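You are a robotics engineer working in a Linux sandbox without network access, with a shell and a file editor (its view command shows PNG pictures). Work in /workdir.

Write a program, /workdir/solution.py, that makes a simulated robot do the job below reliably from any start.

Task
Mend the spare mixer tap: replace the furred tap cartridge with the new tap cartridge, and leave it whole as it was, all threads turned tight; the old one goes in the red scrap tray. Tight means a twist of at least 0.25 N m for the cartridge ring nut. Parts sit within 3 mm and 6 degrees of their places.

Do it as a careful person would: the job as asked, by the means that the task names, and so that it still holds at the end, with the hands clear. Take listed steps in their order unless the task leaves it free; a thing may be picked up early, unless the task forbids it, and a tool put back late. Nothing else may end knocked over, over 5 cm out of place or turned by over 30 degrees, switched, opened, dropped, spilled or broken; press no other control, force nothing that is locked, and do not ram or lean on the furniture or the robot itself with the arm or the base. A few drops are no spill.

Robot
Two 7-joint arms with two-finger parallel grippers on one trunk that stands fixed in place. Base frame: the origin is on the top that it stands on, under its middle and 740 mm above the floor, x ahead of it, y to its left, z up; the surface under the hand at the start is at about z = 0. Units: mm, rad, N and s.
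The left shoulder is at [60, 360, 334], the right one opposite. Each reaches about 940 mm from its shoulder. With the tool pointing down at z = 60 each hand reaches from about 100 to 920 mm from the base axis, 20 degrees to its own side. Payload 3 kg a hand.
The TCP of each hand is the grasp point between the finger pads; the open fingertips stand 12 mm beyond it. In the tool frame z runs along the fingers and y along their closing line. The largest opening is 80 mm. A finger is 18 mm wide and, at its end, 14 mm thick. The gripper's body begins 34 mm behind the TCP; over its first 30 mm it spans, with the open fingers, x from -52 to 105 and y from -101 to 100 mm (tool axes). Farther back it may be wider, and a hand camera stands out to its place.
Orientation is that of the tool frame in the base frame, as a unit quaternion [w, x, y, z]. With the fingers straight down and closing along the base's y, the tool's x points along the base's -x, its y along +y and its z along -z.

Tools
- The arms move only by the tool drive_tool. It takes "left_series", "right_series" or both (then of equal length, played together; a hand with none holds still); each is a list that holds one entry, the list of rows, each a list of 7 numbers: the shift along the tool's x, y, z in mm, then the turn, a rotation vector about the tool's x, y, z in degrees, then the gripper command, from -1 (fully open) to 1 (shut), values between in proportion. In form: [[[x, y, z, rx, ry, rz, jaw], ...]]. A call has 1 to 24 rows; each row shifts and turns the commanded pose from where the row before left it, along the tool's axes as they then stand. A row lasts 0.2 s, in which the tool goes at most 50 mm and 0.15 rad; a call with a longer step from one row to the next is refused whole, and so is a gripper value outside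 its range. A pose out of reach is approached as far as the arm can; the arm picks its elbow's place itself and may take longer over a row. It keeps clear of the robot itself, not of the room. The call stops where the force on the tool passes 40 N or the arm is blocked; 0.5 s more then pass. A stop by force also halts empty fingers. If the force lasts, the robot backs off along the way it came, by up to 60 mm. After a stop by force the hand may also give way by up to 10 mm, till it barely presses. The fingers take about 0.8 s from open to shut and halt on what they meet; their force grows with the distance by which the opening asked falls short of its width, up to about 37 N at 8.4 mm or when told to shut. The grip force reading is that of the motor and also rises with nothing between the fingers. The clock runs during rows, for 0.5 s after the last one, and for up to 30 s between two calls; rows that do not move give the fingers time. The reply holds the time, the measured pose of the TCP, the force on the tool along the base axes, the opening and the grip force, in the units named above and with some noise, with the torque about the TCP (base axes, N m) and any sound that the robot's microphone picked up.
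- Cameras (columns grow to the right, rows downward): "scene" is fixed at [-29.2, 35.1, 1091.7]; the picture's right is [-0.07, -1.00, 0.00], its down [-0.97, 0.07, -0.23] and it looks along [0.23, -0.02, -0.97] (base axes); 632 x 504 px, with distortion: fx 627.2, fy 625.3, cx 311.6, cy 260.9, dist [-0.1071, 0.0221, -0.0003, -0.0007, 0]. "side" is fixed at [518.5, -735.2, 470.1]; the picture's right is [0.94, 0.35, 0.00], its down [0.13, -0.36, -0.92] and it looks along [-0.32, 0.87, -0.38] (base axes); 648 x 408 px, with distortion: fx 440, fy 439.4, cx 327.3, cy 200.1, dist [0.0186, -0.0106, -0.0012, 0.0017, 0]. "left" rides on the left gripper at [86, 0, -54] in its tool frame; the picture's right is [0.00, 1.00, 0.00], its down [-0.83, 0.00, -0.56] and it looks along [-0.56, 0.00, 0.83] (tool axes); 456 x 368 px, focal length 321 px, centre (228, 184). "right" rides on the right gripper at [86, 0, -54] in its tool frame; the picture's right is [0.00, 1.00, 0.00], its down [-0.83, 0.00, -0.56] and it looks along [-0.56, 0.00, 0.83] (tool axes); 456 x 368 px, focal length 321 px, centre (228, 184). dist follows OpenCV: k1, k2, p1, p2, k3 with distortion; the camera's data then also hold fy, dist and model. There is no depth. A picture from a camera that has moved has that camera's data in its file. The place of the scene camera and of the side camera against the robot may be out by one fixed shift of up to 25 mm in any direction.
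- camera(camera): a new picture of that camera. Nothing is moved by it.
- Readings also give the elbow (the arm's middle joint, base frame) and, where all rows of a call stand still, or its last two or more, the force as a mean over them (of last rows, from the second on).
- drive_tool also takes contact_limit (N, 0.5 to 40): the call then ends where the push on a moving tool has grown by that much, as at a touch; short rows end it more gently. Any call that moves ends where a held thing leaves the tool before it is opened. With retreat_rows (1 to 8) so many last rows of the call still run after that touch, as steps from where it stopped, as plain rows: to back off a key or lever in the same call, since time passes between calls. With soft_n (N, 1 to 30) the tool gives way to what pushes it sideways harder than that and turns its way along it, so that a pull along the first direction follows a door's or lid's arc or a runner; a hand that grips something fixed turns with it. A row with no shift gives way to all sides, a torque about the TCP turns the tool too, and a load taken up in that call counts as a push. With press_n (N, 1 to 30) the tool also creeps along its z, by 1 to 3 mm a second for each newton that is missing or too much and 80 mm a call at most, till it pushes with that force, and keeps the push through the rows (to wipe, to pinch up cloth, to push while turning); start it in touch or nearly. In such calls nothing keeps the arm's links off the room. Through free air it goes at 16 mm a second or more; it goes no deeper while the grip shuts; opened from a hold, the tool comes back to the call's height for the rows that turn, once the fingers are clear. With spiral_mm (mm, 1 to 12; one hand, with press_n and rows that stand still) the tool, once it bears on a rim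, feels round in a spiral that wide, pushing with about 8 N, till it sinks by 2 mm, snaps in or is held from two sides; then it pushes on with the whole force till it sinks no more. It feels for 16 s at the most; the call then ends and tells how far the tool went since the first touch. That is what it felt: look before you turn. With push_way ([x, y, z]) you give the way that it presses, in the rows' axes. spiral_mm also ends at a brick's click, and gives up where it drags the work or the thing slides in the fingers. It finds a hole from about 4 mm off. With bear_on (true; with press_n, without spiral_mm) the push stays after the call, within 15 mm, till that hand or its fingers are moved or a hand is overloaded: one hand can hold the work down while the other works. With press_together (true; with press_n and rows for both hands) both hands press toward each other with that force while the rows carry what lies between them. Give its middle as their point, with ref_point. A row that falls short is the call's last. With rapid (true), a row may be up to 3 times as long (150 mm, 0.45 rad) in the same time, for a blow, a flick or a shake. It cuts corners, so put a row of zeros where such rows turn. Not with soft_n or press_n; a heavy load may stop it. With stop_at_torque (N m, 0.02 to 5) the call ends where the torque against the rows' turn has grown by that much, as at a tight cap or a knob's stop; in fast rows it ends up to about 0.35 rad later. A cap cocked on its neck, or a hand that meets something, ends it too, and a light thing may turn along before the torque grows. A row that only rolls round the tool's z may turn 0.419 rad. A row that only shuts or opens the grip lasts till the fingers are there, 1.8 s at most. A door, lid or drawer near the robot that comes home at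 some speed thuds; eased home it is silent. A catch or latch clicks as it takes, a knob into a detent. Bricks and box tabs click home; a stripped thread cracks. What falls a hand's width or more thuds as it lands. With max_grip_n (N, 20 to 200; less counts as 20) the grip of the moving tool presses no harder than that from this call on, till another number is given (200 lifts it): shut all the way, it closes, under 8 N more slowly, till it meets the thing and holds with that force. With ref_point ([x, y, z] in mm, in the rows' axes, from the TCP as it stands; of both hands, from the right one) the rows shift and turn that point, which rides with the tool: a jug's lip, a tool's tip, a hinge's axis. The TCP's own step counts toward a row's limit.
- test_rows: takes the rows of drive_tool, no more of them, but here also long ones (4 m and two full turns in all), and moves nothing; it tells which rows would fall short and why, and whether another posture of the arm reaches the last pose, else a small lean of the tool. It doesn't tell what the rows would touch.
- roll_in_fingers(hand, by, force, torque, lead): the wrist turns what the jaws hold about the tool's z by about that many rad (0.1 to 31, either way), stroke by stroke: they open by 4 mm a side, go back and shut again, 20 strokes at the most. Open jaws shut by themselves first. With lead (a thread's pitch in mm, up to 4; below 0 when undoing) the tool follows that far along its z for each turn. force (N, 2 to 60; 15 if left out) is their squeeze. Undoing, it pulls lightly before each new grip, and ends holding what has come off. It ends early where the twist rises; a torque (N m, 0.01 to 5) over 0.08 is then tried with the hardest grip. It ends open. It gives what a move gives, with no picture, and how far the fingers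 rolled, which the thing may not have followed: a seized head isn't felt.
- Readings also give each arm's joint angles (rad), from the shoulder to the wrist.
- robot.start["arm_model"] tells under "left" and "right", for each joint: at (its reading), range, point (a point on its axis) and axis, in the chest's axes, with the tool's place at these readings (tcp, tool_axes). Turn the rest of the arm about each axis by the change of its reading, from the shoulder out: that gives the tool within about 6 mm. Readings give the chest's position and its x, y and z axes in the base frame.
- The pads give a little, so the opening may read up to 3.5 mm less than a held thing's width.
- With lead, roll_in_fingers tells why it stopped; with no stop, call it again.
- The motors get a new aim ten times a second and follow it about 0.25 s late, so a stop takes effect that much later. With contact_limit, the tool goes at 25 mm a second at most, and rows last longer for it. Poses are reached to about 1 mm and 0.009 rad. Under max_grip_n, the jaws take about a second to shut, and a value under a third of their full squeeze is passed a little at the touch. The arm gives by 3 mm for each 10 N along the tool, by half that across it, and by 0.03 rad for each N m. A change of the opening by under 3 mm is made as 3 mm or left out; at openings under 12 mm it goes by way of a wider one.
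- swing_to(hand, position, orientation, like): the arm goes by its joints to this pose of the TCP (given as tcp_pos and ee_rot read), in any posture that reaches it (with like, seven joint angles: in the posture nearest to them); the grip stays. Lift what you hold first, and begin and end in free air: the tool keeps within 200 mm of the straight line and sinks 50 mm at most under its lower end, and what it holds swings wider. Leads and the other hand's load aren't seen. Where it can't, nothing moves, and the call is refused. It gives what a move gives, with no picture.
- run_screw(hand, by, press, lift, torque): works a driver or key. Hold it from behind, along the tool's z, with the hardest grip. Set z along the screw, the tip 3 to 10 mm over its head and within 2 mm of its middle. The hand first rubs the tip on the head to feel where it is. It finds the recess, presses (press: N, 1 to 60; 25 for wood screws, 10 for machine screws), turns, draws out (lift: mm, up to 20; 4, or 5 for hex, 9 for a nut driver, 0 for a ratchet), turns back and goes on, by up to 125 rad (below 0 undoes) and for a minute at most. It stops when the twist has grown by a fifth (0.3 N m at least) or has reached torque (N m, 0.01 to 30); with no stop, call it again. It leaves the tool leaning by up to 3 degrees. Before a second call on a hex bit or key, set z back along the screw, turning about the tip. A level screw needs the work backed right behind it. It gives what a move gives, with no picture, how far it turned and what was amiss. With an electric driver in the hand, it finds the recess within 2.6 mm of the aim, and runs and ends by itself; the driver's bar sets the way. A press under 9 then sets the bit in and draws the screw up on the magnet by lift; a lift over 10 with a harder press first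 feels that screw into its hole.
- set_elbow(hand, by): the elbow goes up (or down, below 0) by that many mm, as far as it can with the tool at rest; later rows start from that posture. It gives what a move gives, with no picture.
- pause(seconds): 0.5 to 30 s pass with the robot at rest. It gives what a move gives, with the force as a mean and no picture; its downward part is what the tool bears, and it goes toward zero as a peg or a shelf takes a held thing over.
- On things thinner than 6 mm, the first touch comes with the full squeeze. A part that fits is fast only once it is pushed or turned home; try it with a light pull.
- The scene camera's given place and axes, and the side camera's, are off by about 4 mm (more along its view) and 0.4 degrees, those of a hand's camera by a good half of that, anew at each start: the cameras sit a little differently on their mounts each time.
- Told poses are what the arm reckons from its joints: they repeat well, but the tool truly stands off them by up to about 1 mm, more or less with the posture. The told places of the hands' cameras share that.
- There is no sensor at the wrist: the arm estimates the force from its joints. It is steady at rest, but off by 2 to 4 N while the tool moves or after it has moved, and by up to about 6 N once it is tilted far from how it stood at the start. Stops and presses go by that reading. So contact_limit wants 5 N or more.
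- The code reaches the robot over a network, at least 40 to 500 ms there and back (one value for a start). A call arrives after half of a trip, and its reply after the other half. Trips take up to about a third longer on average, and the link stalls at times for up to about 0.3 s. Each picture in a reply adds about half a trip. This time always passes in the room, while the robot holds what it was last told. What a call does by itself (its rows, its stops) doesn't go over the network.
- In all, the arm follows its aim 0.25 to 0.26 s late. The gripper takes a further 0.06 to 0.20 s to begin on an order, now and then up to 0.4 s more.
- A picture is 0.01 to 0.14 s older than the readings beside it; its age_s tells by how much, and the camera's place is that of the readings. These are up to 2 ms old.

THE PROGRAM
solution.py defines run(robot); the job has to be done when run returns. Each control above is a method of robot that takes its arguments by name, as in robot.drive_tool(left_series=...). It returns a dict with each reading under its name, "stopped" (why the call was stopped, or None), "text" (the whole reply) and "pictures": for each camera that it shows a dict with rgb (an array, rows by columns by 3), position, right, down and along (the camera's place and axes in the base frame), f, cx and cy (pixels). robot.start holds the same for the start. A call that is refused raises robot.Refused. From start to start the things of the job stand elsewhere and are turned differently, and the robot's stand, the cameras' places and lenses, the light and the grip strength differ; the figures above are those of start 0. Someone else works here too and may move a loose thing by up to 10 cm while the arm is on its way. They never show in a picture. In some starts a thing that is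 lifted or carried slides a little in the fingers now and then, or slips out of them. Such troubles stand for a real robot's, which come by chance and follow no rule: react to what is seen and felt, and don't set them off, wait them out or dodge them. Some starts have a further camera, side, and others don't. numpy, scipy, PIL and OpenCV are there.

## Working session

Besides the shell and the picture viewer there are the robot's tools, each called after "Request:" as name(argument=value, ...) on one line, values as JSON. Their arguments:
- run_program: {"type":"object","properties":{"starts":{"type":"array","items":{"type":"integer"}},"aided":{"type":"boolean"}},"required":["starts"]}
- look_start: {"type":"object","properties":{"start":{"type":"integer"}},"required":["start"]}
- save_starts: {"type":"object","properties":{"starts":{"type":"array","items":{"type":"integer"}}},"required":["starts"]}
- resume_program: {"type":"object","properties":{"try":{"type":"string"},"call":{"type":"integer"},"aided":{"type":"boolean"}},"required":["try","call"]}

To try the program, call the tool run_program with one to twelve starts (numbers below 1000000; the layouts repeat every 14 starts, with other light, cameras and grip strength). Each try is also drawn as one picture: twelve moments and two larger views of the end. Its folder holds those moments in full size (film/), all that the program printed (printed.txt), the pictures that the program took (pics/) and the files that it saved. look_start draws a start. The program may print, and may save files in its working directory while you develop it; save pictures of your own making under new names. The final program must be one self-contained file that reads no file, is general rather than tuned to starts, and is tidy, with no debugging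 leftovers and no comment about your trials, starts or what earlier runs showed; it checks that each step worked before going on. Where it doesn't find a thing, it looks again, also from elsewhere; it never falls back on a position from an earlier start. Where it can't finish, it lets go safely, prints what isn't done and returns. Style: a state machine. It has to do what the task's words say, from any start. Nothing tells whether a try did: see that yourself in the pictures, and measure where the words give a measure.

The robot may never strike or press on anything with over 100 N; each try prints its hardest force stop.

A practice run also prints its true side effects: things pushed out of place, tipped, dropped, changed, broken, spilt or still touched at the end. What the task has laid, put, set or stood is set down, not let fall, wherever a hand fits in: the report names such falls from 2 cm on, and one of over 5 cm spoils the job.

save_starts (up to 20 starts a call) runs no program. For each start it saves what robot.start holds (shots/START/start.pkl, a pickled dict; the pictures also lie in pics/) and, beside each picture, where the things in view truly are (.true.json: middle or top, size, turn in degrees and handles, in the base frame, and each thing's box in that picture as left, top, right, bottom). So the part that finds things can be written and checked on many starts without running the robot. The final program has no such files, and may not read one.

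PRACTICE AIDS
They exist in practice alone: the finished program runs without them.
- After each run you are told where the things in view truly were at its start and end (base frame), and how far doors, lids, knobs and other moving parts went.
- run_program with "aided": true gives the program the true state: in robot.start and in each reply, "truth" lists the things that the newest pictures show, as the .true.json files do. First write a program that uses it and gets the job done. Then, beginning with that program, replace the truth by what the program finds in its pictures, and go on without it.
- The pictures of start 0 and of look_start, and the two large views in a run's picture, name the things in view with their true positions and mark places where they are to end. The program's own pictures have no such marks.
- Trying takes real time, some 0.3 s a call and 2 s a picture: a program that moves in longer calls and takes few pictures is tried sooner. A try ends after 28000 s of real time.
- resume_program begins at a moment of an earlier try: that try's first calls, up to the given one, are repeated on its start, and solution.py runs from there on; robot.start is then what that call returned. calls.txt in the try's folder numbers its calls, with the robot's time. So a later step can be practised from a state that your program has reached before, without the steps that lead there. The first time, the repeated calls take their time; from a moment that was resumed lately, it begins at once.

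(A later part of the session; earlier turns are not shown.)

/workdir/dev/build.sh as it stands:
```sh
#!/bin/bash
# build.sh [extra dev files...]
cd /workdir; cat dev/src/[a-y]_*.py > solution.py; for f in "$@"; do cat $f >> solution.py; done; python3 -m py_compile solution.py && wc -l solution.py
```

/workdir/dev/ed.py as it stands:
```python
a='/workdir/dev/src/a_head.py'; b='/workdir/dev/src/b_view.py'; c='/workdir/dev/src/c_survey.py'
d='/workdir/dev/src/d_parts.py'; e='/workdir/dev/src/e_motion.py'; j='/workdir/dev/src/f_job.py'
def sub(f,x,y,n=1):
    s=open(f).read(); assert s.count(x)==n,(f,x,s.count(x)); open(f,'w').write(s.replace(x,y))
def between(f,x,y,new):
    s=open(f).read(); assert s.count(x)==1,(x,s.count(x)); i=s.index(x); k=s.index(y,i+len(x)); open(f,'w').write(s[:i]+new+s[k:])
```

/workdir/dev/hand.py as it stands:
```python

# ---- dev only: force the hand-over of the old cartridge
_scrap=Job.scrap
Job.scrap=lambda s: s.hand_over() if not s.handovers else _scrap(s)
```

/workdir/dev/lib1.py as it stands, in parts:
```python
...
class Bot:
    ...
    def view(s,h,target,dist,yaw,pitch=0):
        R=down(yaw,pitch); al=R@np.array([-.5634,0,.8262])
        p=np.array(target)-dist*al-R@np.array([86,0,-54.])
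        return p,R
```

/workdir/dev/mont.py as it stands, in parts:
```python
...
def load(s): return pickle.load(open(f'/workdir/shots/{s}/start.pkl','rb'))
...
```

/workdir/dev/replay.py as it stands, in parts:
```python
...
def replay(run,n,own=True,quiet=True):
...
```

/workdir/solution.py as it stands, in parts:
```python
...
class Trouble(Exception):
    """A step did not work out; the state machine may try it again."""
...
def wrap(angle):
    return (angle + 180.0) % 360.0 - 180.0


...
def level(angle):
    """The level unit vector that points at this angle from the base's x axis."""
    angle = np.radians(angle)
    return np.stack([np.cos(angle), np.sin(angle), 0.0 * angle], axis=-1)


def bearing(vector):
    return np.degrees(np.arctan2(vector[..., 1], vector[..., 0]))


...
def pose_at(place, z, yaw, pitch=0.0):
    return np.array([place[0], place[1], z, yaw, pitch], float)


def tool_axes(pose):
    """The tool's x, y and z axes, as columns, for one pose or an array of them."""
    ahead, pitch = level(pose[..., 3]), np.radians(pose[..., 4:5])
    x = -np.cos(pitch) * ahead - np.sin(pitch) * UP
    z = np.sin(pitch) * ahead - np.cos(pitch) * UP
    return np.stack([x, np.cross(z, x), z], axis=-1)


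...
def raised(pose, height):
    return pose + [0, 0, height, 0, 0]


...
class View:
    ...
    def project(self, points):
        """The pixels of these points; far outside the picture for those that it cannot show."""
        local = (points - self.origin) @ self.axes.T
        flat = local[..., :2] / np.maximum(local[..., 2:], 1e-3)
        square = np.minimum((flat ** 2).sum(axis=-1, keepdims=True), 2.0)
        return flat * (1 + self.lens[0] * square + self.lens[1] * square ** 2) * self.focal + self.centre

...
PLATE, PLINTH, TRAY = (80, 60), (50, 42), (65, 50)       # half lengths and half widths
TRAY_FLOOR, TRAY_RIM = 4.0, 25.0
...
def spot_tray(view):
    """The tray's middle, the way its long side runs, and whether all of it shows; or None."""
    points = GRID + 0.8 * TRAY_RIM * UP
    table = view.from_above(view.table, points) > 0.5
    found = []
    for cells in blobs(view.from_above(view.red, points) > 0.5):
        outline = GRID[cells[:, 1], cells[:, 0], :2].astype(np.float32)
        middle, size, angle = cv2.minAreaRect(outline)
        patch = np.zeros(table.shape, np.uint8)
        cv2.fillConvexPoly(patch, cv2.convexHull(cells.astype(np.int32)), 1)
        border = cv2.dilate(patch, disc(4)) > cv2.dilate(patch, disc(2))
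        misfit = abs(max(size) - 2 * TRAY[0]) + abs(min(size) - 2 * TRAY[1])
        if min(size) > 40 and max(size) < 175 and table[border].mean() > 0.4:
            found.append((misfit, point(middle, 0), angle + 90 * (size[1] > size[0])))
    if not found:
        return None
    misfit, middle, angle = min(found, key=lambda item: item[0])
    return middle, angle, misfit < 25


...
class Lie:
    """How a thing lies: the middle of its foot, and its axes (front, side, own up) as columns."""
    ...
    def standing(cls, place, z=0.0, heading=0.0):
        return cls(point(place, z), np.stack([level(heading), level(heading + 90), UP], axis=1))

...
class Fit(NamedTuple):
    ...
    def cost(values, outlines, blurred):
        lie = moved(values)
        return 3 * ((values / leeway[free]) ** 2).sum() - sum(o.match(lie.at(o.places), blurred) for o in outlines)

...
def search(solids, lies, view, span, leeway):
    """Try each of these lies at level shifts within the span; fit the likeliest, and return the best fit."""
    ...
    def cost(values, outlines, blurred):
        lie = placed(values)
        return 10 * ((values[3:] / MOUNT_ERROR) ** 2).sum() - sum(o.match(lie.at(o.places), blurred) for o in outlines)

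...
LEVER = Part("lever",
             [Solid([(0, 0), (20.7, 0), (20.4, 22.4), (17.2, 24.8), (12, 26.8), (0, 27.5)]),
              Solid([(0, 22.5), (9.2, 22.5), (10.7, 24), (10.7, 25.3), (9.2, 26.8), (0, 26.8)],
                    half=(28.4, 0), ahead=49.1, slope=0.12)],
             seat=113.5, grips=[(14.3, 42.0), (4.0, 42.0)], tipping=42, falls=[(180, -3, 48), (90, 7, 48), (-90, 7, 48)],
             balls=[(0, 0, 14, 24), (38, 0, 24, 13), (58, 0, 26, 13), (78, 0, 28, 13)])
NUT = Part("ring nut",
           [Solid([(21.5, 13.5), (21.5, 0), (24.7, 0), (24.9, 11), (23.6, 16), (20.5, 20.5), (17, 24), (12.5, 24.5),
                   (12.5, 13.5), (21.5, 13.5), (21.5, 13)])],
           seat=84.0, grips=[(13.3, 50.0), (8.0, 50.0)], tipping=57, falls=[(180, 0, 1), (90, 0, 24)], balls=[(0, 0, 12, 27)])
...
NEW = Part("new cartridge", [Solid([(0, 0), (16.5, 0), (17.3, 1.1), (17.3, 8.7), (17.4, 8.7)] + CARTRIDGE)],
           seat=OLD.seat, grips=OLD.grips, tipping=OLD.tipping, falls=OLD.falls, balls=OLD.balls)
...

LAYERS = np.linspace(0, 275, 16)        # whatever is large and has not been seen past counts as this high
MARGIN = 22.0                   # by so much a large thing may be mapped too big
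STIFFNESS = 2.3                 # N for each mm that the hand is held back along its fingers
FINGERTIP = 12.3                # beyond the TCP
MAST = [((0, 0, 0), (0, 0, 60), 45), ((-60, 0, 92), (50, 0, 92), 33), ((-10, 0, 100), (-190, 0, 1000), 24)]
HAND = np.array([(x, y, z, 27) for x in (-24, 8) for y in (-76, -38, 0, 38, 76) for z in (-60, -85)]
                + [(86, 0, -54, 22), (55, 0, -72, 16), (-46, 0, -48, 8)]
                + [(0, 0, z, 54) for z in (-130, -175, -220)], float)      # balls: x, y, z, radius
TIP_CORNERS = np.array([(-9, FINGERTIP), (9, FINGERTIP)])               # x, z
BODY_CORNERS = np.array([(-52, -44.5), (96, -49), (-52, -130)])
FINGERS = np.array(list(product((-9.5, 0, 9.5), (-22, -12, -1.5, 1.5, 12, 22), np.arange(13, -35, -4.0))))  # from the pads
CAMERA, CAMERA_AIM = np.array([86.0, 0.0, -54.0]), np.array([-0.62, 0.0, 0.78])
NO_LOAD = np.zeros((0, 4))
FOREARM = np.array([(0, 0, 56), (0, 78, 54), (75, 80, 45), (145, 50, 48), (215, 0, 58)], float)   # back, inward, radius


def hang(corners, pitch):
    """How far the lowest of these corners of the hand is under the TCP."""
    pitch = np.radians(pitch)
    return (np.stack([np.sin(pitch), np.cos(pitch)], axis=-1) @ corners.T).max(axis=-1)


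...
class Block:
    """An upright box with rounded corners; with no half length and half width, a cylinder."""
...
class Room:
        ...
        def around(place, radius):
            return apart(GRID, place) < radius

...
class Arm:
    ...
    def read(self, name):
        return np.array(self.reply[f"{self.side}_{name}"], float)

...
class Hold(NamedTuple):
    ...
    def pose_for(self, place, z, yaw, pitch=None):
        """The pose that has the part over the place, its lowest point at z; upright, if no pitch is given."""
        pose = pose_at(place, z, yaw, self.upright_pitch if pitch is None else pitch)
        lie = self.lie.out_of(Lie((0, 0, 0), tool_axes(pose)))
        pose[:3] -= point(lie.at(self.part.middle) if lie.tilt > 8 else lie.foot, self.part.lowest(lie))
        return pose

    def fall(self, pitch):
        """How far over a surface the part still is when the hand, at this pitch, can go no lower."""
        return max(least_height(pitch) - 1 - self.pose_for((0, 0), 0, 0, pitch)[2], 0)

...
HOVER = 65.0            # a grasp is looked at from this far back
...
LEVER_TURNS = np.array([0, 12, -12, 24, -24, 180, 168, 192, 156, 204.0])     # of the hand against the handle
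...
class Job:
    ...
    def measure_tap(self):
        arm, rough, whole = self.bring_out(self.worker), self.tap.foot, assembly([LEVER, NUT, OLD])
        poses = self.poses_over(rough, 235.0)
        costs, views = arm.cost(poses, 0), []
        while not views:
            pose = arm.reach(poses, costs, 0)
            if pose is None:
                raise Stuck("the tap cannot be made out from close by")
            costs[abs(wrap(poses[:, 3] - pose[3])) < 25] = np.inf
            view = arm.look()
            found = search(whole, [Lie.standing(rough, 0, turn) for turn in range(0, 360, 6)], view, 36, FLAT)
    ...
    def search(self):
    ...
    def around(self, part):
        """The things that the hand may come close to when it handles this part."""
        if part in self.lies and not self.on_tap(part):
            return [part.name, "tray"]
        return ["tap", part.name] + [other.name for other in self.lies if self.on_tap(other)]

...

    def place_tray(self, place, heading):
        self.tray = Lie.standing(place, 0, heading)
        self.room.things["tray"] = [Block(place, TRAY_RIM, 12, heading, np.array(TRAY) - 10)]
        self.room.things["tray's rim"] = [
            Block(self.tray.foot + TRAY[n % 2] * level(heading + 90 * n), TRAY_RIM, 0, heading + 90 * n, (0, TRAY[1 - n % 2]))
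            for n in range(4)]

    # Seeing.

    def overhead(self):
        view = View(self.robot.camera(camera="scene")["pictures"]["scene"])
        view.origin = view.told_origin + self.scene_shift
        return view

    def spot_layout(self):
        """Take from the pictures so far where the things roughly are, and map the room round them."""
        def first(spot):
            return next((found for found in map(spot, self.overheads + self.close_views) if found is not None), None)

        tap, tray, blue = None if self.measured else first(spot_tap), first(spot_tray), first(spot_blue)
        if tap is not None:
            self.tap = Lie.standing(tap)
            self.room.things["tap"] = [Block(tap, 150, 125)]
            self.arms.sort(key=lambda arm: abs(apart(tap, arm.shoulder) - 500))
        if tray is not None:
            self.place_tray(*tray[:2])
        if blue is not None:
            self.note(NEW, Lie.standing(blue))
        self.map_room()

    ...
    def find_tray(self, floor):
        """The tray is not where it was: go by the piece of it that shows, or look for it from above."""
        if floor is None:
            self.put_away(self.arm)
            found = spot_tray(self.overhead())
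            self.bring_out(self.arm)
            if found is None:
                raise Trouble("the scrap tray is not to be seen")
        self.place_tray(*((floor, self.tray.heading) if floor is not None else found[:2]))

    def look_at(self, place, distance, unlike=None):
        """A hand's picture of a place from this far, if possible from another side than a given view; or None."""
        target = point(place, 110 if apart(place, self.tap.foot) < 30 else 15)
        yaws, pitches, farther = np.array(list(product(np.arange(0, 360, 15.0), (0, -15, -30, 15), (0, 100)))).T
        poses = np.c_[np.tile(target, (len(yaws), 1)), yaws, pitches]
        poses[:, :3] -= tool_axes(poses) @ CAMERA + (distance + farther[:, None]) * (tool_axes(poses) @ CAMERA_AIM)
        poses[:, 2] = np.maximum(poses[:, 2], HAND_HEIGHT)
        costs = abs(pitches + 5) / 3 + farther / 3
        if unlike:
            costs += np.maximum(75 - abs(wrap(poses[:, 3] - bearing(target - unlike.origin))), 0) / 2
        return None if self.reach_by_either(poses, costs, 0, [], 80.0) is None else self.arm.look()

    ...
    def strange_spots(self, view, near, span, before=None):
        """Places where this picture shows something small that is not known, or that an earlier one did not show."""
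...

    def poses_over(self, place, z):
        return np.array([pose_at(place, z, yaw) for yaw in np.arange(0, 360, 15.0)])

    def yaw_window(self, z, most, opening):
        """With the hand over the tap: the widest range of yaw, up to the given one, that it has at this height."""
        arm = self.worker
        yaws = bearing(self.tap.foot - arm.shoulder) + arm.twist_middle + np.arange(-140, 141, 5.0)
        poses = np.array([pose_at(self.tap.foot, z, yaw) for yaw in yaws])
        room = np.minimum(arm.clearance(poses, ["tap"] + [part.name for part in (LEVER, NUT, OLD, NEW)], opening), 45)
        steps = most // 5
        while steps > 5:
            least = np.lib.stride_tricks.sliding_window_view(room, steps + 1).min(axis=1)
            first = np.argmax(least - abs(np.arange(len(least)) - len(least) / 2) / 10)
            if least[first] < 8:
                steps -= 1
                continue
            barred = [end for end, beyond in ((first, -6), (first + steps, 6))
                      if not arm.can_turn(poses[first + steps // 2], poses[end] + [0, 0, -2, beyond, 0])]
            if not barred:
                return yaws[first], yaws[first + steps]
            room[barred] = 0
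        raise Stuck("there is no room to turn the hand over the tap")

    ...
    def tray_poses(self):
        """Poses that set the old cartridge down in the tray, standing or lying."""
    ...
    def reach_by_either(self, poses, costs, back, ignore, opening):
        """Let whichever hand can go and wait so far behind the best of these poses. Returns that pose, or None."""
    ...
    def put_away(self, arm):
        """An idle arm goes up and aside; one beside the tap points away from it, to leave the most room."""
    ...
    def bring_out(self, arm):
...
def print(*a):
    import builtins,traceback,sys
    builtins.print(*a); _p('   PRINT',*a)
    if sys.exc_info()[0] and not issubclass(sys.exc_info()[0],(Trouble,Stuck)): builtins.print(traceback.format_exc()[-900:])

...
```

```bash
cd /workdir; grep -B14 -A14 -m1 'PRINT tighten' runs/055_start81/dbg.txt | cut -c1-200; grep -A14 'roll_' runs/055_start81/dbg.txt | tail -18 | cut -c1-200; grep -h roll_ runs/05[345]*/dbg.txt | cut -c1-220 | sed -E 's/the twist at the wrist rose to the torque asked for/TQ/'
```

```text
  255 drive l t370 [353.6 339.2 100.9] 10.9 0.1 F[ 1.2  0.3 -1. ] Mz0.03 o49.3 g38 q3 1.2  ['stops so far: 1, the hardest at 44 N']
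  256 drive l t372 [353.5 339.4 100.5] -109.2 0.1 F[-1.7 -0.7  2.7] Mz0.04 o49.3 g37 q3 0.7  ['stops so far: 1, the hardest at 44 N']
  257 drive l t373 [353.5 339.4 100.5] -109.0 0.2 F[-0.5 -0.5  0.1] Mz0.04 o49.3 g37 q3 0.7  ['stops so far: 1, the hardest at 44 N']
  258 drive l t374 [353.5 339.4 100.5] -109.0 0.2 F[-0.  -0.4 -0.5] Mz0.03 o66.2 g0 q3 0.7  ['stops so far: 1, the hardest at 44 N']
  259 drive l t376 [353.7 339.1 100.7] 11.4 0.2 F[0.7 0.4 0. ] Mz-0.06 o66.2 g0 q3 1.2  ['stops so far: 1, the hardest at 44 N']
  260 drive l t379 [353.7 339.4 100.8] 11.3 0.1 F[ 0.2  1.1 -0.1] Mz-0.05 o49.3 g38 q3 1.2  ['stops so far: 1, the hardest at 44 N']
  261 drive l t382 [353.5 339.2 100.3] -109.1 0.1 F[-1.8 -1.9  4. ] Mz0.07 o49.3 g38 q3 0.7  ['stops so far: 1, the hardest at 44 N']
  262 drive l t383 [353.5 339.2 100.3] -108.9 0.2 F[-0.3 -1.3  0.7] Mz0.04 o49.3 g38 q3 0.7  ['stops so far: 1, the hardest at 44 N']
  263 drive l t384 [353.5 339.2 100.2] -108.9 0.2 F[ 0.2 -1.4  0.1] Mz0.09 o66.2 g0 q3 0.7  ['stops so far: 1, the hardest at 44 N']
  264 drive l t386 [353.4 339.  100.2] 11.6 0.2 F[-0.4 -0.2 -0.1] Mz-0.06 o66.2 g0 q3 1.2  ['stops so far: 1, the hardest at 44 N']
  265 drive l t388 [353.4 339.3 100.1] 10.9 -0.1 F[-0.4  0.   0. ] Mz-0.02 o48.8 g38 q3 1.2  ['stops so far: 1, the hardest at 44 N']
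  266 drive l t391 [353.5 339.6  99.7] -109.1 -0.1 F[-1.1  0.   3.2] Mz0.09 o48.8 g38 q3 0.7  ['stops so far: 1, the hardest at 44 N']
  267 drive l t391 [353.5 339.6  99.7] -109.0 -0.1 F[-0.1 -0.6 -0.6] Mz0.14 o48.8 g38 q3 0.7  ['stops so far: 1, the hardest at 44 N']
  268 drive l t392 [352.4 340.   99.6] -109.0 -0.1 F[-0.8  0.1  0.6] Mz0.12 o63.4 g0 q3 0.7 stopped in row 1 (left hand): the force on the tool passed i ['stops so far: 2, the hardest at 44 N']
   PRINT tighten: the left arm was stopped: stopped in row 1 (left hand): the force on the tool passed its limit at 40 N (the readings are from after the stop); the commanded pose is now the measured 
268 t392 RECOVER ring nut left
  269 drive l t394 [352.3 339.9  99.5] -109.0 -0.1 F[-1.2 -0.3 -0.9] Mz0.12 o65.8 g0 q3 0.7  ['stops so far: 2, the hardest at 44 N']
  270 drive l t395 [352.3 339.9  99.4] -109.0 -0.1 F[-1.2 -0.3 -0.9] Mz0.12 o79.9 g0 q3 0.7  ['stops so far: 2, the hardest at 44 N']
  271 drive l t396 [353.  339.3 129.4] -109.0 -0.1 F[-0.9  0.  -2.7] Mz-0.05 o79.9 g0 q3 0.7  ['stops so far: 2, the hardest at 44 N']
  272 drive l t398 [352.5 339.5 169.9] -109.0 -0.1 F[-0.6 -0.1 -1.4] Mz-0.04 o79.9 g0 q3 0.7  ['stops so far: 2, the hardest at 44 N']
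272 t398 TIGHTEN ring nut left
  273 drive l t399 [352.5 339.5 169.9] -109.0 -0.1 F[-0.7 -0.1 -1.4] Mz-0.04 o73.7 g0 q3 0.7  ['stops so far: 2, the hardest at 44 N']
  274 set_e l t400 [352.6 339.4 169.8] -109.0 -0.1 F[-0.6  0.1 -1.4] Mz0.01 o73.7 g0 q3 0.6  ['left hand out of reach, approached as far as the arm can: row 1', 'stops so far: 2, the hardest at 44 N']
  276 drive l t404 [354.  339.1 165.7] 11.1 -0.1 F[ 0.2  0.4 -0.8] Mz0.08 o73.7 g0 q3 1.0  ['stops so far: 2, the hardest at 44 N']
  277 set_e l t405 [353.9 339.1 165.5] 11.1 -0.1 F[-0.1  0.6 -0.3] Mz0.11 o73.7 g0 q3 0.6  ['left hand out of reach, approached as far as the arm can: row 1', 'stops so far: 2, the hardest at 44 N']
  278 drive l t409 [353.9 338.6 100.3] 11.1 0.2 F[-0.   0.8 -0. ] Mz0.06 o73.7 g0 q3 0.7  ['stops so far: 2, the hardest at 44 N']
  279 drive l t410 [353.9 340.5 100.3] 11.1 -0.3 F[ 0.   0.3 -1.1] Mz0.0 o73.7 g0 q3 0.7  ['stops so far: 2, the hardest at 44 N']
  280 drive l t411 [353.3 339.7  99.1] 11.1 -0.3 F[0.4 0.  0.4] Mz0.01 o73.7 g0 q3 0.7  ['stops so far: 2, the hardest at 44 N']
  281 drive l t413 [353.4 339.5  99.1] 11.1 -0.2 F[ 0.4 -0.3  0.5] Mz0.01 o49.3 g38 q3 0.7  ['stops so far: 2, the hardest at 44 N']
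  307 roll_ l t472 [353.5 339.4  97.2] -65.5 0.1 F[-0.4 -0.  -0.9] Mz0.03 o73.7 g0 q3 0.8 the twist at the wrist rose to the torque asked for ['stops so far: 2, the hardest at 44 N', 'fingers rolled: 
    307 roll True  
  308 drive l t473 [353.5 339.4  97.2] -65.5 0.1 F[-0.3 -0.1 -1. ] Mz0.04 o79.6 g0 q3 0.8  ['stops so far: 2, the hardest at 44 N']
  309 drive l t474 [353.2 339.2 132.8] -65.5 0.1 F[-1.   0.  -1.8] Mz-0.06 o79.6 g0 q3 0.7  ['stops so far: 2, the hardest at 44 N']
  310 drive l t475 [352.9 339.4 162.8] -65.5 0.1 F[-0.3 -0.3 -1. ] Mz-0.13 o79.6 g0 q3 0.7  ['stops so far: 2, the hardest at 44 N']
  311 set_e l t476 [353.1 339.5 162.7] -65.5 0.1 F[-0.6 -0.1 -0.9] Mz-0.1 o79.6 g0 q3 0.6  ['left hand out of reach, approached as far as the arm can: row 1', 'stops so far: 2, the hardest at 44 N']
  312 pic left ['check_seat', 'g'] new ta [354, 340, 95] -83 0 | cartri [354, 339, 97] -122 0 | mixer  [589, 392, 16] 122 0 | furred [164, 159, 38] 88 0
    312 see_on_tap  [354.  339.3  84. ] 45.1 share 0.31
    312 check_seat True  share 0.31
312 t476 FETCH lever left
  313 drive l t478 [353.1 339.5 162.6] -65.5 0.1 F[-0.7 -0.1 -0.9] Mz-0.11 o75.7 g0 q3 0.6  ['stops so far: 2, the hardest at 44 N']
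  314 set_e l t479 [353.1 339.5 162.6] -65.5 0.1 F[-0.7 -0.2 -0.9] Mz-0.1 o75.7 g0 q3 0.6  ['left hand out of reach, approached as far as the arm can: row 1', 'stops so far: 2, the hardest at 44 N']
  316 drive l t483 [559.3 374.7 106.4] 20.5 0.0 F[ 0.5 -0.4 -1.4] Mz0.0 o75.7 g0 q3 0.8  ['stops so far: 2, the hardest at 44 N']
  317 set_e l t484 [559.3 374.8 106.8] 20.9 -0.1 F[ 0.4  0.2 -0.5] Mz-0.07 o75.7 g0 q3 0.6  ['stops so far: 2, the hardest at 44 N']
  318 drive l t486 [560.7 374.4 105.3] 20.4 -0.1 F[ 0.3  0.5 -1.7] Mz0.08 o75.7 g0 q3 0.5  ['stops so far: 2, the hardest at 44 N']
  279 roll_ r t538 [259.7 239.3  97.6] 94.9 -0.2 F[-1.4 -0.9  1. ] Mz-0.12 o73.6 g0 q3 -0.1 TQ ['fingers rolled: 1.117', 'strokes: 3']
  336 roll_ r t564 [209.2 290.   97. ] 137.9 0.1 F[-0.6  0.7 -0.5] Mz-0.05 o73.8 g0 q3 0.9 TQ ['fingers rolled: 0.925', 'strokes: 3']
  347 roll_ r t666 [211.  289.4  96.3] 137.9 0.3 F[-0.7 -0.  -0.8] Mz-0.01 o73.7 g0 q3 0.1 TQ ['fingers rolled: 1.1', 'strokes: 3']
  339 roll_ r t634 [211.1 289.3  96.9] 145.6 -0.3 F[ 0.3 -0.   0.2] Mz0.04 o74.8 g0 q3 0.3 TQ ['fingers rolled: 0.908', 'strokes: 3']
  298 roll_ r t670 [260.2 240.5  97.8] 93.5 0.8 F[0.6 0.8 0.5] Mz0.21 o73.8 g0 q3 -0.2 TQ ['fingers rolled: 1.117', 'strokes: 3']
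  271 roll_ r t514 [259.7 140.2  97.7] 90.4 0.2 F[ 0.6 -0.  -1.5] Mz0.02 o74.8 g0 q3 0.3 TQ ['fingers rolled: 1.239', 'strokes: 3']
  270 roll_ r t561 [259.6 139.2  97.5] 96.6 -0.2 F[-0.1  0.6  0.8] Mz0.04 o74.3 g0 q3 0.1 TQ ['fingers rolled: 1.117', 'strokes: 3']
  321 roll_ r t557 [260.4 239.5  96.2] 100.3 0.2 F[0.7 0.  0.9] Mz0.09 o73.8 g0 q3 0.2 TQ ['fingers rolled: 1.117', 'strokes: 3']
  275 roll_ r t564 [260.  140.3  96.7] 97.9 -0.4 F[0.7 0.7 0.2] Mz-0.09 o73.7 g0 q3 -0.0 TQ ['fingers rolled: 1.117', 'strokes: 3']
  269 roll_ r t512 [259.8 240.4  97.1] 99.2 -0.3 F[-3.5 -2.6  1.9] Mz0.12 o73.7 g0 q3 -0.1 TQ ['fingers rolled: 1.117', 'strokes: 3']
  275 roll_ l t418 [353.5 339.2  97.3] -63.8 0.0 F[ 0.8 -0.1  0.6] Mz-0.06 o73.7 g0 q3 0.7 TQ ['fingers rolled: 1.117', 'strokes: 3']
  358 roll_ r t648 [210.2 290.   97.2] 142.7 0.0 F[0.1 0.5 0.4] Mz0.04 o73.7 g0 q3 1.1 TQ ['fingers rolled: 0.803', 'strokes: 3']
  317 roll_ r t526 [209.2 241.1  97.5] 113.2 0.1 F[-0.9 -1.9 -0.4] Mz-0.04 o74.9 g0 q3 -0.0 TQ ['fingers rolled: 1.1', 'strokes: 3']
  334 roll_ l t515 [353.9 339.3  98. ] -25.5 -0.4 F[-1.1 -0.7 -1. ] Mz0.0 o74.2 g0 q3 0.9 TQ ['fingers rolled: 1.501', 'strokes: 3']
  331 roll_ l t544 [353.4 338.9  96.9] -71.7 -0.2 F[ 1.1  0.2 -0.9] Mz-0.01 o74.7 g0 q3 0.8 TQ ['fingers rolled: 1.117', 'strokes: 3']
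  304 roll_ r t568 [260.3 139.9  97.4] 101.3 -0.1 F[-0.2  0.1 -0.2] Mz-0.03 o73.6 g0 q3 0.2 TQ ['fingers rolled: 1.117', 'strokes: 3']
  307 roll_ l t472 [353.5 339.4  97.2] -65.5 0.1 F[-0.4 -0.  -0.9] Mz0.03 o73.7 g0 q3 0.8 TQ ['stops so far: 2, the hardest at 44 N', 'fingers rolled: 1.1', 'strokes: 3']
```

```bash
cd /workdir; grep -B5 -A3 -m1 'stops so far: 1' runs/055_start81/dbg.txt | cut -c1-230; echo; grep -H 'passed i' runs/0[345]*/dbg.txt | grep -v PRINT | sed -E 's/runs\///; s/\/dbg.txt//; s/\[.stops.*//' | cut -c1-170 | tail -30
```

```text
  234 pic left ['mount', 'g'] new ta [354, 340, 95] -83 0 | cartri [352, 340, 162] -111 0 | mixer  [589, 392, 16] 122 0 | furred [164, 159, 38] 88 0
    234 see_held  [-0.6  0.4 13.5] up -0.1 share 0.08
  235 drive l t339 [353.  338.7 147.5] 10.9 -0.0 F[-0.  -1.1  0.3] Mz0.22 o48.8 g38 q3 0.6  
  236 drive l t340 [353.3 339.5 147.2] 10.9 -0.0 F[-0.3 -1.   1. ] Mz0.19 o48.8 g38 q3 0.6  
  237 drive l t341 [354.5 339.1 148. ] 10.9 -0.4 F[-0.3 -0.1 -0.3] Mz0.11 o48.8 g38 q3 0.6  
  238 drive l t344 [353.7 339.6 101.8] 10.9 -0.3 F[ 1.7  2.7 -8.4] Mz0.02 o48.8 g38 q3 0.7 stopped in row 17 (left hand): the force on the tool passed  ['stops so far: 1, the hardest at 44 N']
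  239 drive l t346 [353.7 339.6 101.8] 10.9 -0.4 F[-5.5  0.5 14. ] Mz-0.02 o48.8 g37 q3 0.7  ['stops so far: 1, the hardest at 44 N']
  240 drive l t347 [353.7 339.6 101.8] 10.9 -0.4 F[-0.5  0.3  1.7] Mz0.0 o48.8 g38 q3 0.7  ['stops so far: 1, the hardest at 44 N']
  241 drive l t349 [353.5 339.5 101.1] 10.9 -0.3 F[ 0.1  0.1 -0.3] Mz0.03 o74.8 g0 q3 0.7  ['stops so far: 1, the hardest at 44 N']

033_start29:  70 drive l t104 [353.9 340.   97.7] -109.1 -0.1 F[ 0.7 -0.2  1.2] Mz0.02 o49.1 g30 q3 0.8 stopped in row 1 (left hand): the force on the tool passed i 
037_start29:  2 drive l t105 [353.9 339.9  97.8] -109.0 0.0 F[ 0.7 -0.5  1.5] Mz-0.03 o49.1 g30 q3 0.8 stopped in row 1 (left hand): the force on the tool passed i 
037_start29:  8 drive l t113 [353.8 339.7  97.7] -109.6 -0.2 F[1.8 0.6 1.5] Mz0.03 o49.1 g30 q3 0.8 stopped in row 1 (left hand): the force on the tool passed i 
037_start29:  11 drive l t117 [353.7 339.7  97.8] -109.7 -0.2 F[ 2.9 -0.4  1.7] Mz0.07 o49.1 g30 q3 0.8 stopped in row 1 (left hand): the force on the tool passed i 
037_start29:  20 drive l t130 [353.8 339.3  97.6] -109.5 -0.1 F[ 1.3 -0.5  1.1] Mz-0.09 o49.1 g30 q3 0.9 stopped in row 1 (left hand): the force on the tool passed i 
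051_start58:  550 swing r t1006 [194.2 277.9 119.9] 149.5 -3.4 F[ 2.7 -0.1  0.1] Mz-0.13 o79.7 g0 q3 0.9 stopped (right hand): the force on the tool passed its limit 
055_start81:  268 drive l t392 [352.4 340.   99.6] -109.0 -0.1 F[-0.8  0.1  0.6] Mz0.12 o63.4 g0 q3 0.7 stopped in row 1 (left hand): the force on the tool passed i 
```

```bash
cd /workdir/dev; cat > /tmp/x.py <<'EOF'
from ed import *
between(j, '''    def tray_poses(self):''', '''    # Going places.''', '''    def tray_poses(self):
        """Poses that set the old cartridge down in the tray, standing or lying; at a slant only if nothing else does."""
        arm, poses, costs = self.arm, [], []
        outward = bearing(self.tray.foot - arm.shoulder)
        for pitch, twist in product(np.arange(-35, 21, 5.0), range(-120, 121, 30)):
            tilt = abs(wrap(pitch - self.hold.upright_pitch))
            slant = min(tilt, abs(tilt - 90))
            if not self.hold.fall(pitch):
                poses.append(self.hold.pose_for(self.tray.foot + 8 * level(outward), TRAY_FLOOR, outward + twist, pitch))
                costs.append(0.8 * slant if slant < 24 or self.handovers > 1 else np.inf)
        poses = np.array(poses).reshape(-1, 5)
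        return poses, costs + arm.cost(poses, HOVER, ["tray", "tray's rim"], 50.0)

''')
EOF
PYTHONPATH=. python3 /tmp/x.py; cd ..; dev/build.sh; python3 -m pyflakes solution.py 2>&1 | head; awk 'length>120 {print FILENAME":"FNR": "length}' dev/src/*.py; python3 - <<'EOF'
import re,ast
s=open('/workdir/solution.py').read(); t=ast.parse(s)
names=set()
for n in ast.walk(t):
    if isinstance(n,(ast.FunctionDef,ast.ClassDef)): names.add(n.name)
    elif isinstance(n,ast.Name) and isinstance(n.ctx,ast.Store): names.add(n.id)
    elif isinstance(n,ast.Attribute) and isinstance(n.ctx,ast.Store): names.add(n.attr)
    elif isinstance(n,ast.alias): names.add(n.asname or n.name)
print([n for n in names if len(re.findall(r'\b'+re.escape(n)+r'\b',s))<2])
EOF
```

```text
1924 solution.py
python3.13: No module named pyflakes
dev/src/d_parts.py:104: 121
dev/src/d_parts.py:233: 121
dev/src/d_parts.py:241: 121
dev/src/d_parts.py:246: 126
dev/src/e_motion.py:13: 123
dev/src/e_motion.py:237: 121
dev/src/e_motion.py:239: 121
dev/src/e_motion.py:285: 121
dev/src/e_motion.py:400: 123
dev/src/e_motion.py:469: 124
dev/src/f_job.py:182: 125
dev/src/f_job.py:262: 124
dev/src/f_job.py:450: 126
dev/src/f_job.py:490: 121
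dev/src/f_job.py:597: 122
dev/src/f_job.py:653: 124
dev/src/f_job.py:718: 121
dev/src/f_job.py:733: 121
dev/src/f_job.py:740: 121
['recover', 'unscrew', 'decide', 'tighten', 'rescue', 'measure_tap', 'inspect', 'fetch', 'give_up', 'survey']
```

```bash
cd /workdir/dev; awk 'length>120 {print FILENAME":"FNR":\n"$0}' src/*.py
```

```text
src/d_parts.py:104:
            before, after = ((normals * (eye - solid.places)).sum(axis=1) > 0 for normals in (solid.before, solid.after))
src/d_parts.py:233:
TAP = [Solid([(0, 18), (26.8, 18), (23.2, 22), (23.2, 78.2), (20.5, 78.2), (20.5, 94.5), (19, 94.5), (19, 61), (0, 61)]),
src/d_parts.py:241:
             seat=113.5, grips=[(14.3, 42.0), (4.0, 42.0)], tipping=42, falls=[(180, -3, 48), (90, 7, 48), (-90, 7, 48)],
src/d_parts.py:246:
           seat=84.0, grips=[(13.3, 50.0), (8.0, 50.0)], tipping=57, falls=[(180, 0, 1), (90, 0, 24)], balls=[(0, 0, 12, 27)])
src/e_motion.py:13:
FINGERS = np.array(list(product((-9.5, 0, 9.5), (-22, -12, -1.5, 1.5, 12, 22), np.arange(13, -35, -4.0))))  # from the pads
src/e_motion.py:237:
        turns = [(share, share), (early, early), (late, late)] + [(early, late), (late, early)] * int(abs(a - b)[4] > 20)
src/e_motion.py:239:
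        heights = [None] + [high + rise for rise in (0, 25, 55, 90, 140, 200, 270, 340, -90, -180) if high + rise >= low]
src/e_motion.py:285:
                raise (OutOfReach if short else Trouble)(f"the {self.side} arm was stopped: {stopped or 'out of reach'}")
src/e_motion.py:400:
        self.pose = self.pose - [0, 0, 0, np.sign(self.twist_middle) * np.degrees(self.read("joint angles")[6] - wrist), 0]
src/e_motion.py:469:
        """The pitch for putting the part down, and what speaks against it: it should come to stand, or rest on its side."""
src/f_job.py:182:
            pose = self.reach_by_either(poses, abs(poses[:, 4]) / 3 + poses[:, 2], back, self.around(part) + ignore, opening)
src/f_job.py:262:
        costs = arm.cost(raised(poses, -8 * (part is NEW)), 0, self.around(part)) + np.arange(len(yaws)) * (part is NUT) * 5
src/f_job.py:450:
            Block(self.tray.foot + TRAY[n % 2] * level(heading + 90 * n), TRAY_RIM, 0, heading + 90 * n, (0, TRAY[1 - n % 2]))
src/f_job.py:490:
            tap = Lie.standing(tap.foot, tap.foot[2], search(part.solids, lies, view, 0, (1, 1, 3, 0, 0, 5)).lie.heading)
src/f_job.py:597:
        spots = [spot for spot in self.strange_spots(view, place, 190) if view.project(spot)[1] < 0.8 * len(view.rgb)][:5]
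src/f_job.py:653:
        poses = np.array([pose_at(self.tap.foot, LEVER.seat + LEVER.grip, self.tap.heading + turn) for turn in LEVER_TURNS])
src/f_job.py:718:
        poses = places[:, None] @ np.eye(3, 5) + np.array([self.hold.pose_for((0, 0), fall, yaw, pitch) for yaw in yaws])
src/f_job.py:733:
        """Poses that set the old cartridge down in the tray, standing or lying; at a slant only if nothing else does."""
src/f_job.py:740:
                poses.append(self.hold.pose_for(self.tray.foot + 8 * level(outward), TRAY_FLOOR, outward + twist, pitch))
```

```bash
cd /workdir/dev; cat > /tmp/x.py <<'EOF'
from ed import *
sub(d, '''            before, after = ((normals * (eye - solid.places)).sum(axis=1) > 0 for normals in (solid.before, solid.after))
''', '''            before, after = (np.array([solid.before, solid.after]) * (eye - solid.places)).sum(axis=2) > 0
''', 1)
sub(d, '''(20.5, 94.5), (19, 94.5), (19, 61), (0, 61)]),''', '''(20.5, 94.5), (19, 94.5),
              (19, 61), (0, 61)]),''', 1)
sub(d, '''tipping=42, falls=[(180, -3, 48), (90, 7, 48), (-90, 7, 48)],''', '''tipping=42,
             falls=[(180, -3, 48), (90, 7, 48), (-90, 7, 48)],''', 1)
sub(d, '''(90, 0, 24)], balls=[(0, 0, 12, 27)])''', '''(90, 0, 24)],
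           balls=[(0, 0, 12, 27)])''', 1)
between(e, "LAYERS = ", "def hang(", '''LAYERS = np.linspace(0, 275, 16)    # whatever is large and has not been seen past counts as this high
MARGIN = 22.0                       # by so much a large thing may be mapped too big
STIFFNESS = 2.3                     # N for each mm that the hand is held back along its fingers
MAST = [((0, 0, 0), (0, 0, 60), 45), ((-60, 0, 92), (50, 0, 92), 33), ((-10, 0, 100), (-190, 0, 1000), 24)]

# The hand in the tool's axes: balls (x, y, z, radius), corners (x, z), and points of the fingers from their pads.
FINGERTIP = 12.3
HAND = np.array([(x, y, z, 27) for x in (-24, 8) for y in (-76, -38, 0, 38, 76) for z in (-60, -85)]
                + [(86, 0, -54, 22), (55, 0, -72, 16), (-46, 0, -48, 8)]
                + [(0, 0, z, 54) for z in (-130, -175, -220)], float)
TIP_CORNERS = np.array([(-9, FINGERTIP), (9, FINGERTIP)])
BODY_CORNERS = np.array([(-52, -44.5), (96, -49), (-52, -130)])
FINGERS = np.array(list(product((-9.5, 0, 9.5), (-22, -12, -1.5, 1.5, 12, 22), np.arange(13, -35, -4.0))))
CAMERA, CAMERA_AIM = np.array([86.0, 0.0, -54.0]), np.array([-0.62, 0.0, 0.78])
NO_LOAD = np.zeros((0, 4))

# Balls along the forearm: how far back from the wrist, how far inward, and their radius.
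FOREARM = np.array([(0, 0, 56), (0, 78, 54), (75, 80, 45), (145, 50, 48), (215, 0, 58)], float)


''')
sub(e, '''        turns = [(share, share), (early, early), (late, late)] + [(early, late), (late, early)] * int(abs(a - b)[4] > 20)
''', '''        turns = [(share, share), (early, early), (late, late)]
        if abs(a[4] - b[4]) > 20:
            turns += [(early, late), (late, early)]
''', 1)
sub(e, '''        heights = [None] + [high + rise for rise in (0, 25, 55, 90, 140, 200, 270, 340, -90, -180) if high + rise >= low]
''', '''        rises = (0, 25, 55, 90, 140, 200, 270, 340, -90, -180)
        heights = [None] + [high + rise for rise in rises if high + rise >= low]
''', 1)
sub(e, '''                raise (OutOfReach if short else Trouble)(f"the {self.side} arm was stopped: {stopped or 'out of reach'}")
''', '''                kind = OutOfReach if short else Trouble
                raise kind(f"the {self.side} arm was stopped: {stopped or 'out of reach'}")
''', 1)
sub(e, '''        self.pose = self.pose - [0, 0, 0, np.sign(self.twist_middle) * np.degrees(self.read("joint angles")[6] - wrist), 0]
''', '''        turned = np.degrees(self.read("joint angles")[6] - wrist)
        self.pose = self.pose - [0, 0, 0, np.sign(self.twist_middle) * turned, 0]
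''', 1)
sub(e, '''"""The pitch for putting the part down, and what speaks against it: it should come to stand, or rest on its side."""''',
'''"""The pitch for putting the part down on its foot or else on its side, and what speaks against it."""''', 1)
sub(j, '''            pose = self.reach_by_either(poses, abs(poses[:, 4]) / 3 + poses[:, 2], back, self.around(part) + ignore, opening)
''', '''            costs = abs(poses[:, 4]) / 3 + poses[:, 2]
            pose = self.reach_by_either(poses, costs, back, self.around(part) + ignore, opening)
''', 1)
sub(j, '''        costs = arm.cost(raised(poses, -8 * (part is NEW)), 0, self.around(part)) + np.arange(len(yaws)) * (part is NUT) * 5
''', '''        costs = arm.cost(raised(poses, -8 * (part is NEW)), 0, self.around(part))
        if part is NUT:
            costs += self.strokes[1] - yaws
''', 1)
between(j, '''        self.room.things["tray's rim"] = [''', '''    # Seeing.''', '''        self.room.things["tray's rim"] = [
            Block(self.tray.foot + out * level(heading + turn), TRAY_RIM, 0, heading + turn, (0, along))
            for turn, (out, along) in zip((0, 90, 180, 270), (TRAY, TRAY[::-1]) * 2)]

''')
sub(j, '''            tap = Lie.standing(tap.foot, tap.foot[2], search(part.solids, lies, view, 0, (1, 1, 3, 0, 0, 5)).lie.heading)
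''', '''            lever = search(part.solids, lies, view, 0, (1, 1, 3, 0, 0, 5)).lie
            tap = Lie.standing(tap.foot, tap.foot[2], lever.heading)
''', 1)
sub(j, '''        spots = [spot for spot in self.strange_spots(view, place, 190) if view.project(spot)[1] < 0.8 * len(view.rgb)][:5]
''', '''        spots = self.strange_spots(view, place, 190)
        spots = [spot for spot in spots if view.project(spot)[1] < 0.8 * len(view.rgb)][:5]
''', 1)
sub(j, '''        poses = np.array([pose_at(self.tap.foot, LEVER.seat + LEVER.grip, self.tap.heading + turn) for turn in LEVER_TURNS])
''', '''        poses = self.poses_over(self.tap.foot, LEVER.seat + LEVER.grip, self.tap.heading + LEVER_TURNS)
''', 1)
sub(j, '''    def poses_over(self, place, z):
        return np.array([pose_at(place, z, yaw) for yaw in np.arange(0, 360, 15.0)])

''', '', 1)
sub(j, "self.poses_over(rough, 235.0)", "poses_over(rough, 235.0, np.arange(0, 360, 15.0))", 1)
sub(j, "self.poses_over(", "poses_over(", 1)
sub(j, "np.array([pose_at(self.tap.foot, z, yaw) for yaw in yaws])", "poses_over(self.tap.foot, z, yaws)", 1)
sub(a, '''def tool_axes(pose):''', '''def poses_over(place, z, yaws):
    return np.array([pose_at(place, z, yaw) for yaw in yaws])


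def tool_axes(pose):''', 1)
sub(j, '''        poses = places[:, None] @ np.eye(3, 5) + np.array([self.hold.pose_for((0, 0), fall, yaw, pitch) for yaw in yaws])
        again = places[:, None] @ np.eye(3, 5) + np.array([pose_at((0, 0), part.grip, yaw) for yaw in yaws])
''', '''        shifts = places[:, None] @ np.eye(3, 5)
        poses = shifts + [self.hold.pose_for((0, 0), fall, yaw, pitch) for yaw in yaws]
        again = shifts + poses_over((0, 0), part.grip, yaws)
''', 1)
sub(j, '''"""Poses that set the old cartridge down in the tray, standing or lying; at a slant only if nothing else does."""''',
'''"""Poses that set the old cartridge in the tray, standing or lying; at a slant only as a last resort."""''', 1)
sub(j, '''        outward = bearing(self.tray.foot - arm.shoulder)
''', '''        outward = bearing(self.tray.foot - arm.shoulder)
        place = self.tray.foot + 8 * level(outward)
''', 1)
sub(j, "self.hold.pose_for(self.tray.foot + 8 * level(outward), TRAY_FLOOR,", "self.hold.pose_for(place, TRAY_FLOOR,", 1)
sub(c, '''"""The tray's middle, the way its long side runs, and whether all of it shows; or None."""''', '''"""The tray's middle and the way its long side runs, or None."""''', 1)
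sub(c, '''    if not found:
        return None
    misfit, middle, angle = min(found, key=lambda item: item[0])
    return middle, angle, misfit < 25
''', '''    return min(found, key=lambda item: item[0])[1:] if found else None
''', 1)
sub(j, "self.place_tray(*tray[:2])", "self.place_tray(*tray)", 1)
between(j, '''        if floor is None:
            self.put_away(self.arm)''', '''    def look_at(''', '''        found = floor, self.tray.heading
        if floor is None:
            self.put_away(self.arm)
            found = spot_tray(self.overhead())
            self.bring_out(self.arm)
        if found is None:
            raise Trouble("the scrap tray is not to be seen")
        self.place_tray(*found)

''')
EOF
PYTHONPATH=. python3 /tmp/x.py; cd ..; dev/build.sh; awk 'length>120 {print FILENAME":"FNR": "length}' solution.py; dev/build.sh dev/log.py dev/dbg.py; cd dev; cat > t42.py <<'EOF'
"""does the present program send the same calls as a recorded run?"""
import sys,pickle,glob,cv2,io,contextlib,numpy as np
d=glob.glob(f'/workdir/runs/{sys.argv[1]}*')[0]; G={'__name__':'sol'}
exec(open('/workdir/solution.py').read(),G); G['OFFLINE']=True; G['_p']=lambda *a:None
f=open(d+'/replay.pkl','rb')
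class End(BaseException): pass
class R:
    start=pickle.load(f); k=0; worst=0
    class Refused(Exception): pass
    def __getattr__(s,name):
        def call(**kw):
            nm,k0,r=pickle.load(f); s.k+=1
            if nm!=name: print('differs',s.k,nm,name); raise End
            for key in kw:
                if key.endswith('series'):
                    A,B=np.array(kw[key]),np.array(k0[key])
                    if A.shape!=B.shape: print('shape',s.k,A.shape,B.shape); raise End
                    s.worst=max(s.worst,abs(A-B).max())
            for p in r['pictures'].values(): p['rgb']=cv2.imdecode(p['rgb'],1)
            return r
        return call
r=R()
try: G['run'](r)
except End: pass
print(sys.argv[1],r.k,'calls; worst difference',r.worst)
EOF
python3 t42.py 054_start82 & python3 t42.py 054_start83; wait
```

```text
1942 solution.py
2031 solution.py
park: the lever has touched something on its way down
park: the part has slipped
Looking for the lever.
shape 164 (1, 20, 7) (1, 21, 7)
054_start83 164 calls; worst difference 15.303397221137784
park: the part has slipped
Looking for the lever.
The tap has its new cartridge, and the old one is in the scrap tray.
054_start82 436 calls; worst difference 0
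```

```bash
cd /workdir; grep -B8 -A8 -E '^  164 ' runs/054_start83/dbg.txt | cut -c1-200; cd dev; sed -i 's/s.worst=max(s.worst,abs(A-B).max())/s.worst=max(s.worst,abs(A-B).max()); abs(A-B).max()>1e-6 and print("  at",s.k,abs(A-B).max())/' t42.py; python3 t42.py 054_start83 | head -12
```

```text
    158 see_on_tap  [208.7 240.3  61. ] -269.8 share 0.53
    158 see_again True old cartridge [208.7 240.2  61. ] h-270 t0 share 0.53
  159 drive r t258 [208.5 240.3 111.5] 105.1 -0.3 F[-0.3 -1.1  1.8] Mz-0.01 o50.5 g0 q3 0.1  
  160 drive r t260 [209.  240.3 111.7] 105.0 -0.2 F[1.3 1.3 1.7] Mz0.0 o22.8 g30 q3 0.1  
  161 drive r t264 [208.6 240.9 162.9] 105.0 -0.2 F[-0.1 -0.8 -0.5] Mz-0.04 o22.8 g31 q3 0.1  
  162 pic right ['lift', 'fetch'] 
    162 see_held  [-3.5  0.7 51.7] up -3.6 share 0.35
162 t264 SCRAP old cartridge right
  164 drive r t269 [ 224.7 -242.    99.3] 35.9 -30.0 F[0.3 1.4 0.2] Mz0.29 o22.8 g31 q3 -1.0  
  165 set_e r t270 [ 224.4 -242.1   98.9] 35.9 -30.1 F[ 1.8 -0.4  0.5] Mz0.17 o22.8 g31 q3 -0.9  
  166 drive r t271 [ 224.4 -240.1   96.8] 35.9 -30.1 F[ 1.1 -0.5 -1.4] Mz0.21 o22.8 g30 q3 -0.9  
  167 pic right ['scrap', 'g'] 
  168 drive r t272 [ 218.2 -247.2   96.2] 35.9 -30.1 F[ 3.   1.5 -0.3] Mz0.2 o22.8 g30 q3 -0.9  
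  169 pic right ['set_down', 'scrap'] 
    169 see_held  [-3.7  0.2 53.6] up -4.3 share 0.48
  170 drive r t276 [ 218.5 -247.4   58.2] 35.9 -30.1 F[2.2 2.4 1.6] Mz0.32 o22.8 g30 q3 -0.9 stopped in row 14 (right hand): the force on the tool change 
  171 drive r t278 [ 218.5 -247.4   58.1] 35.9 -30.1 F[2.2 2.2 1.5] Mz0.31 o48.8 g0 q3 -0.9  
park: the lever has touched something on its way down
park: the part has slipped
Looking for the lever.
  at 163 15.303397221137784
shape 164 (1, 20, 7) (1, 21, 7)
054_start83 164 calls; worst difference 15.303397221137784
```

```bash
cd /workdir; for d in runs/048* runs/053* runs/054*; do s=${d##*start}; echo -n "$s L$((s%14)): "; sed -n '/SCRAP/,$p' $d/dbg.txt | grep -A2 -m1 "'set_down', 'scrap'" | tail -2 | sed -E 's/F\[[^]]*\] Mz[^ ]* //; s/share.*//; s/.*up/up/; s/stopped in row.*hand\)//' | tr '\n' ' ' | cut -c1-130; echo; done
```

```text
54 L12: up -1.6    186 drive r t294 [ 216.3 -190.6   57. ] 47.0 -19.9 o22.8 g29 q3 -0.7 : the force on the tool change  

55 L13: up 0.4    161 drive r t304 [ 218.6 -246.7   54.8] 35.3 -30.5 o22.9 g27 q3 -0.9 : the force on the tool change  

56 L0: up -1.9    157 drive r t300 [ 268.4 -254.2   56.7] 27.2 -20.0 o22.7 g37 q3 -0.9 : the force on the tool change  

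57 L1: up 0.5    161 drive l t263 [157.9 177.1  53.9] -118.5 -34.8 o23.0 g32 q3 0.7 : the force on the tool changed  

58 L2: 
59 L3: up -0.2    198 drive r t315 [ 218.6 -200.7   57. ] 45.2 -20.1 o22.8 g36 q3 -0.8 : the force on the tool change  

60 L4: up -0.7    198 drive r t380 [ 217.2 -198.5   56.6] 44.7 -20.3 o22.8 g34 q3 -0.7 : the force on the tool change  

70 L0: up -1.8    162 drive r t319 [ 262.8 -254.8   57.7] 28.0 -19.5 o22.6 g41 q3 -0.8 : the force on the tool change  

71 L1: 
72 L2: up -2.1    194 drive r t319 [ 210.6 -194.2   56.1] 47.7 -20.1 o22.9 g28 q3 -0.8 : the force on the tool change  

73 L3: up 0.0    199 drive r t377 [ 214.1 -195.5   56.5] 46.5 -20.2 o22.9 g33 q3 -0.7 : the force on the tool change  

74 L4: up 0.1    195 drive r t358 [ 218.2 -197.3   56.2] 45.4 -20.4 o23.0 g28 q3 -0.7 : the force on the tool change  

75 L5: up -0.3    160 drive r t371 [ 268.7 -250.4   56.6] 27.8 -19.8 o22.7 g41 q3 -0.9 : the force on the tool change  

76 L6: up -1.2    153 drive r t300 [ 274.3 -357.5   56.9] 1.1 -25.2 o22.8 g33 q3 0.8 : the force on the tool change  

77 L7: up -0.1    157 drive r t329 [ 274.9 -356.5   56.2] 1.2 -25.1 o22.6 g39 q3 0.0 : the force on the tool change  

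78 L8: up 12.1    206 drive r t358 [ 275.5 -244.2   57.3] 28.5 -20.0 o22.4 g43 q3 0.5   

79 L9: up -1.2    154 drive r t312 [191.9 -36.1  55.3] 38.1 -4.8 o22.7 g36 q3 0.5 : the force on the tool change  

80 L10: up -0.4    156 drive r t285 [ 265.8 -249.8   56.8] 28.3 -20.2 o22.6 g37 q3 -0.9 : the force on the tool change  

81 L11: 
71 L1: up -0.7    157 drive l t246 [159.1 174.6  71.9] -118.3 -35.2 o22.9 g37 q3 0.9 : the arm was blocked (arm near  ['stops so far: 1']

81 L11: up 0.5    160 drive l t229 [168.  146.2  57.2] -62.9 -15.1 o22.9 g37 q3 0.9 : the force on the tool changed  

82 L12: up -2.2    214 drive r t379 [ 214.5 -198.6   56.8] 46.0 -20.4 o22.6 g38 q3 -0.7 : the force on the tool change  

83 L13: up -4.3    170 drive r t276 [ 218.5 -247.4   58.2] 35.9 -30.1 o22.8 g30 q3 -0.9 : the force on the tool change  
```

```bash
cd /workdir/dev; cat > /tmp/x.py <<'EOF'
from ed import *
between(j, '''    def tray_poses(self):''', '''    # Going places.''', '''    def tray_poses(self):
        """Poses that set the old cartridge in the tray, standing or lying; steep ones only once both arms have tried."""
        arm, poses, costs = self.arm, [], []
        outward = bearing(self.tray.foot - arm.shoulder)
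        place, steepest = self.tray.foot + 8 * level(outward), -30 if self.handovers < 2 else -45
        for pitch, twist in product(np.arange(steepest, 21, 5.0), range(-120, 121, 30)):
            tilt = abs(wrap(pitch - self.hold.upright_pitch))
            if not self.hold.fall(pitch):
                poses.append(self.hold.pose_for(place, TRAY_FLOOR, outward + twist, pitch))
                costs.append(0.8 * min(tilt, abs(tilt - 90)))
        poses = np.array(poses).reshape(-1, 5)
        return poses, costs + arm.cost(poses, HOVER, ["tray", "tray's rim"], 50.0)

''')
sub(j, "standing or lying; steep ones only once both arms have tried.", "standing or lying; steep ones as a last resort.", 1)
EOF
PYTHONPATH=. python3 /tmp/x.py; cd ..; dev/build.sh dev/log.py dev/dbg.py dev/hand.py
```

```text
2034 solution.py
```

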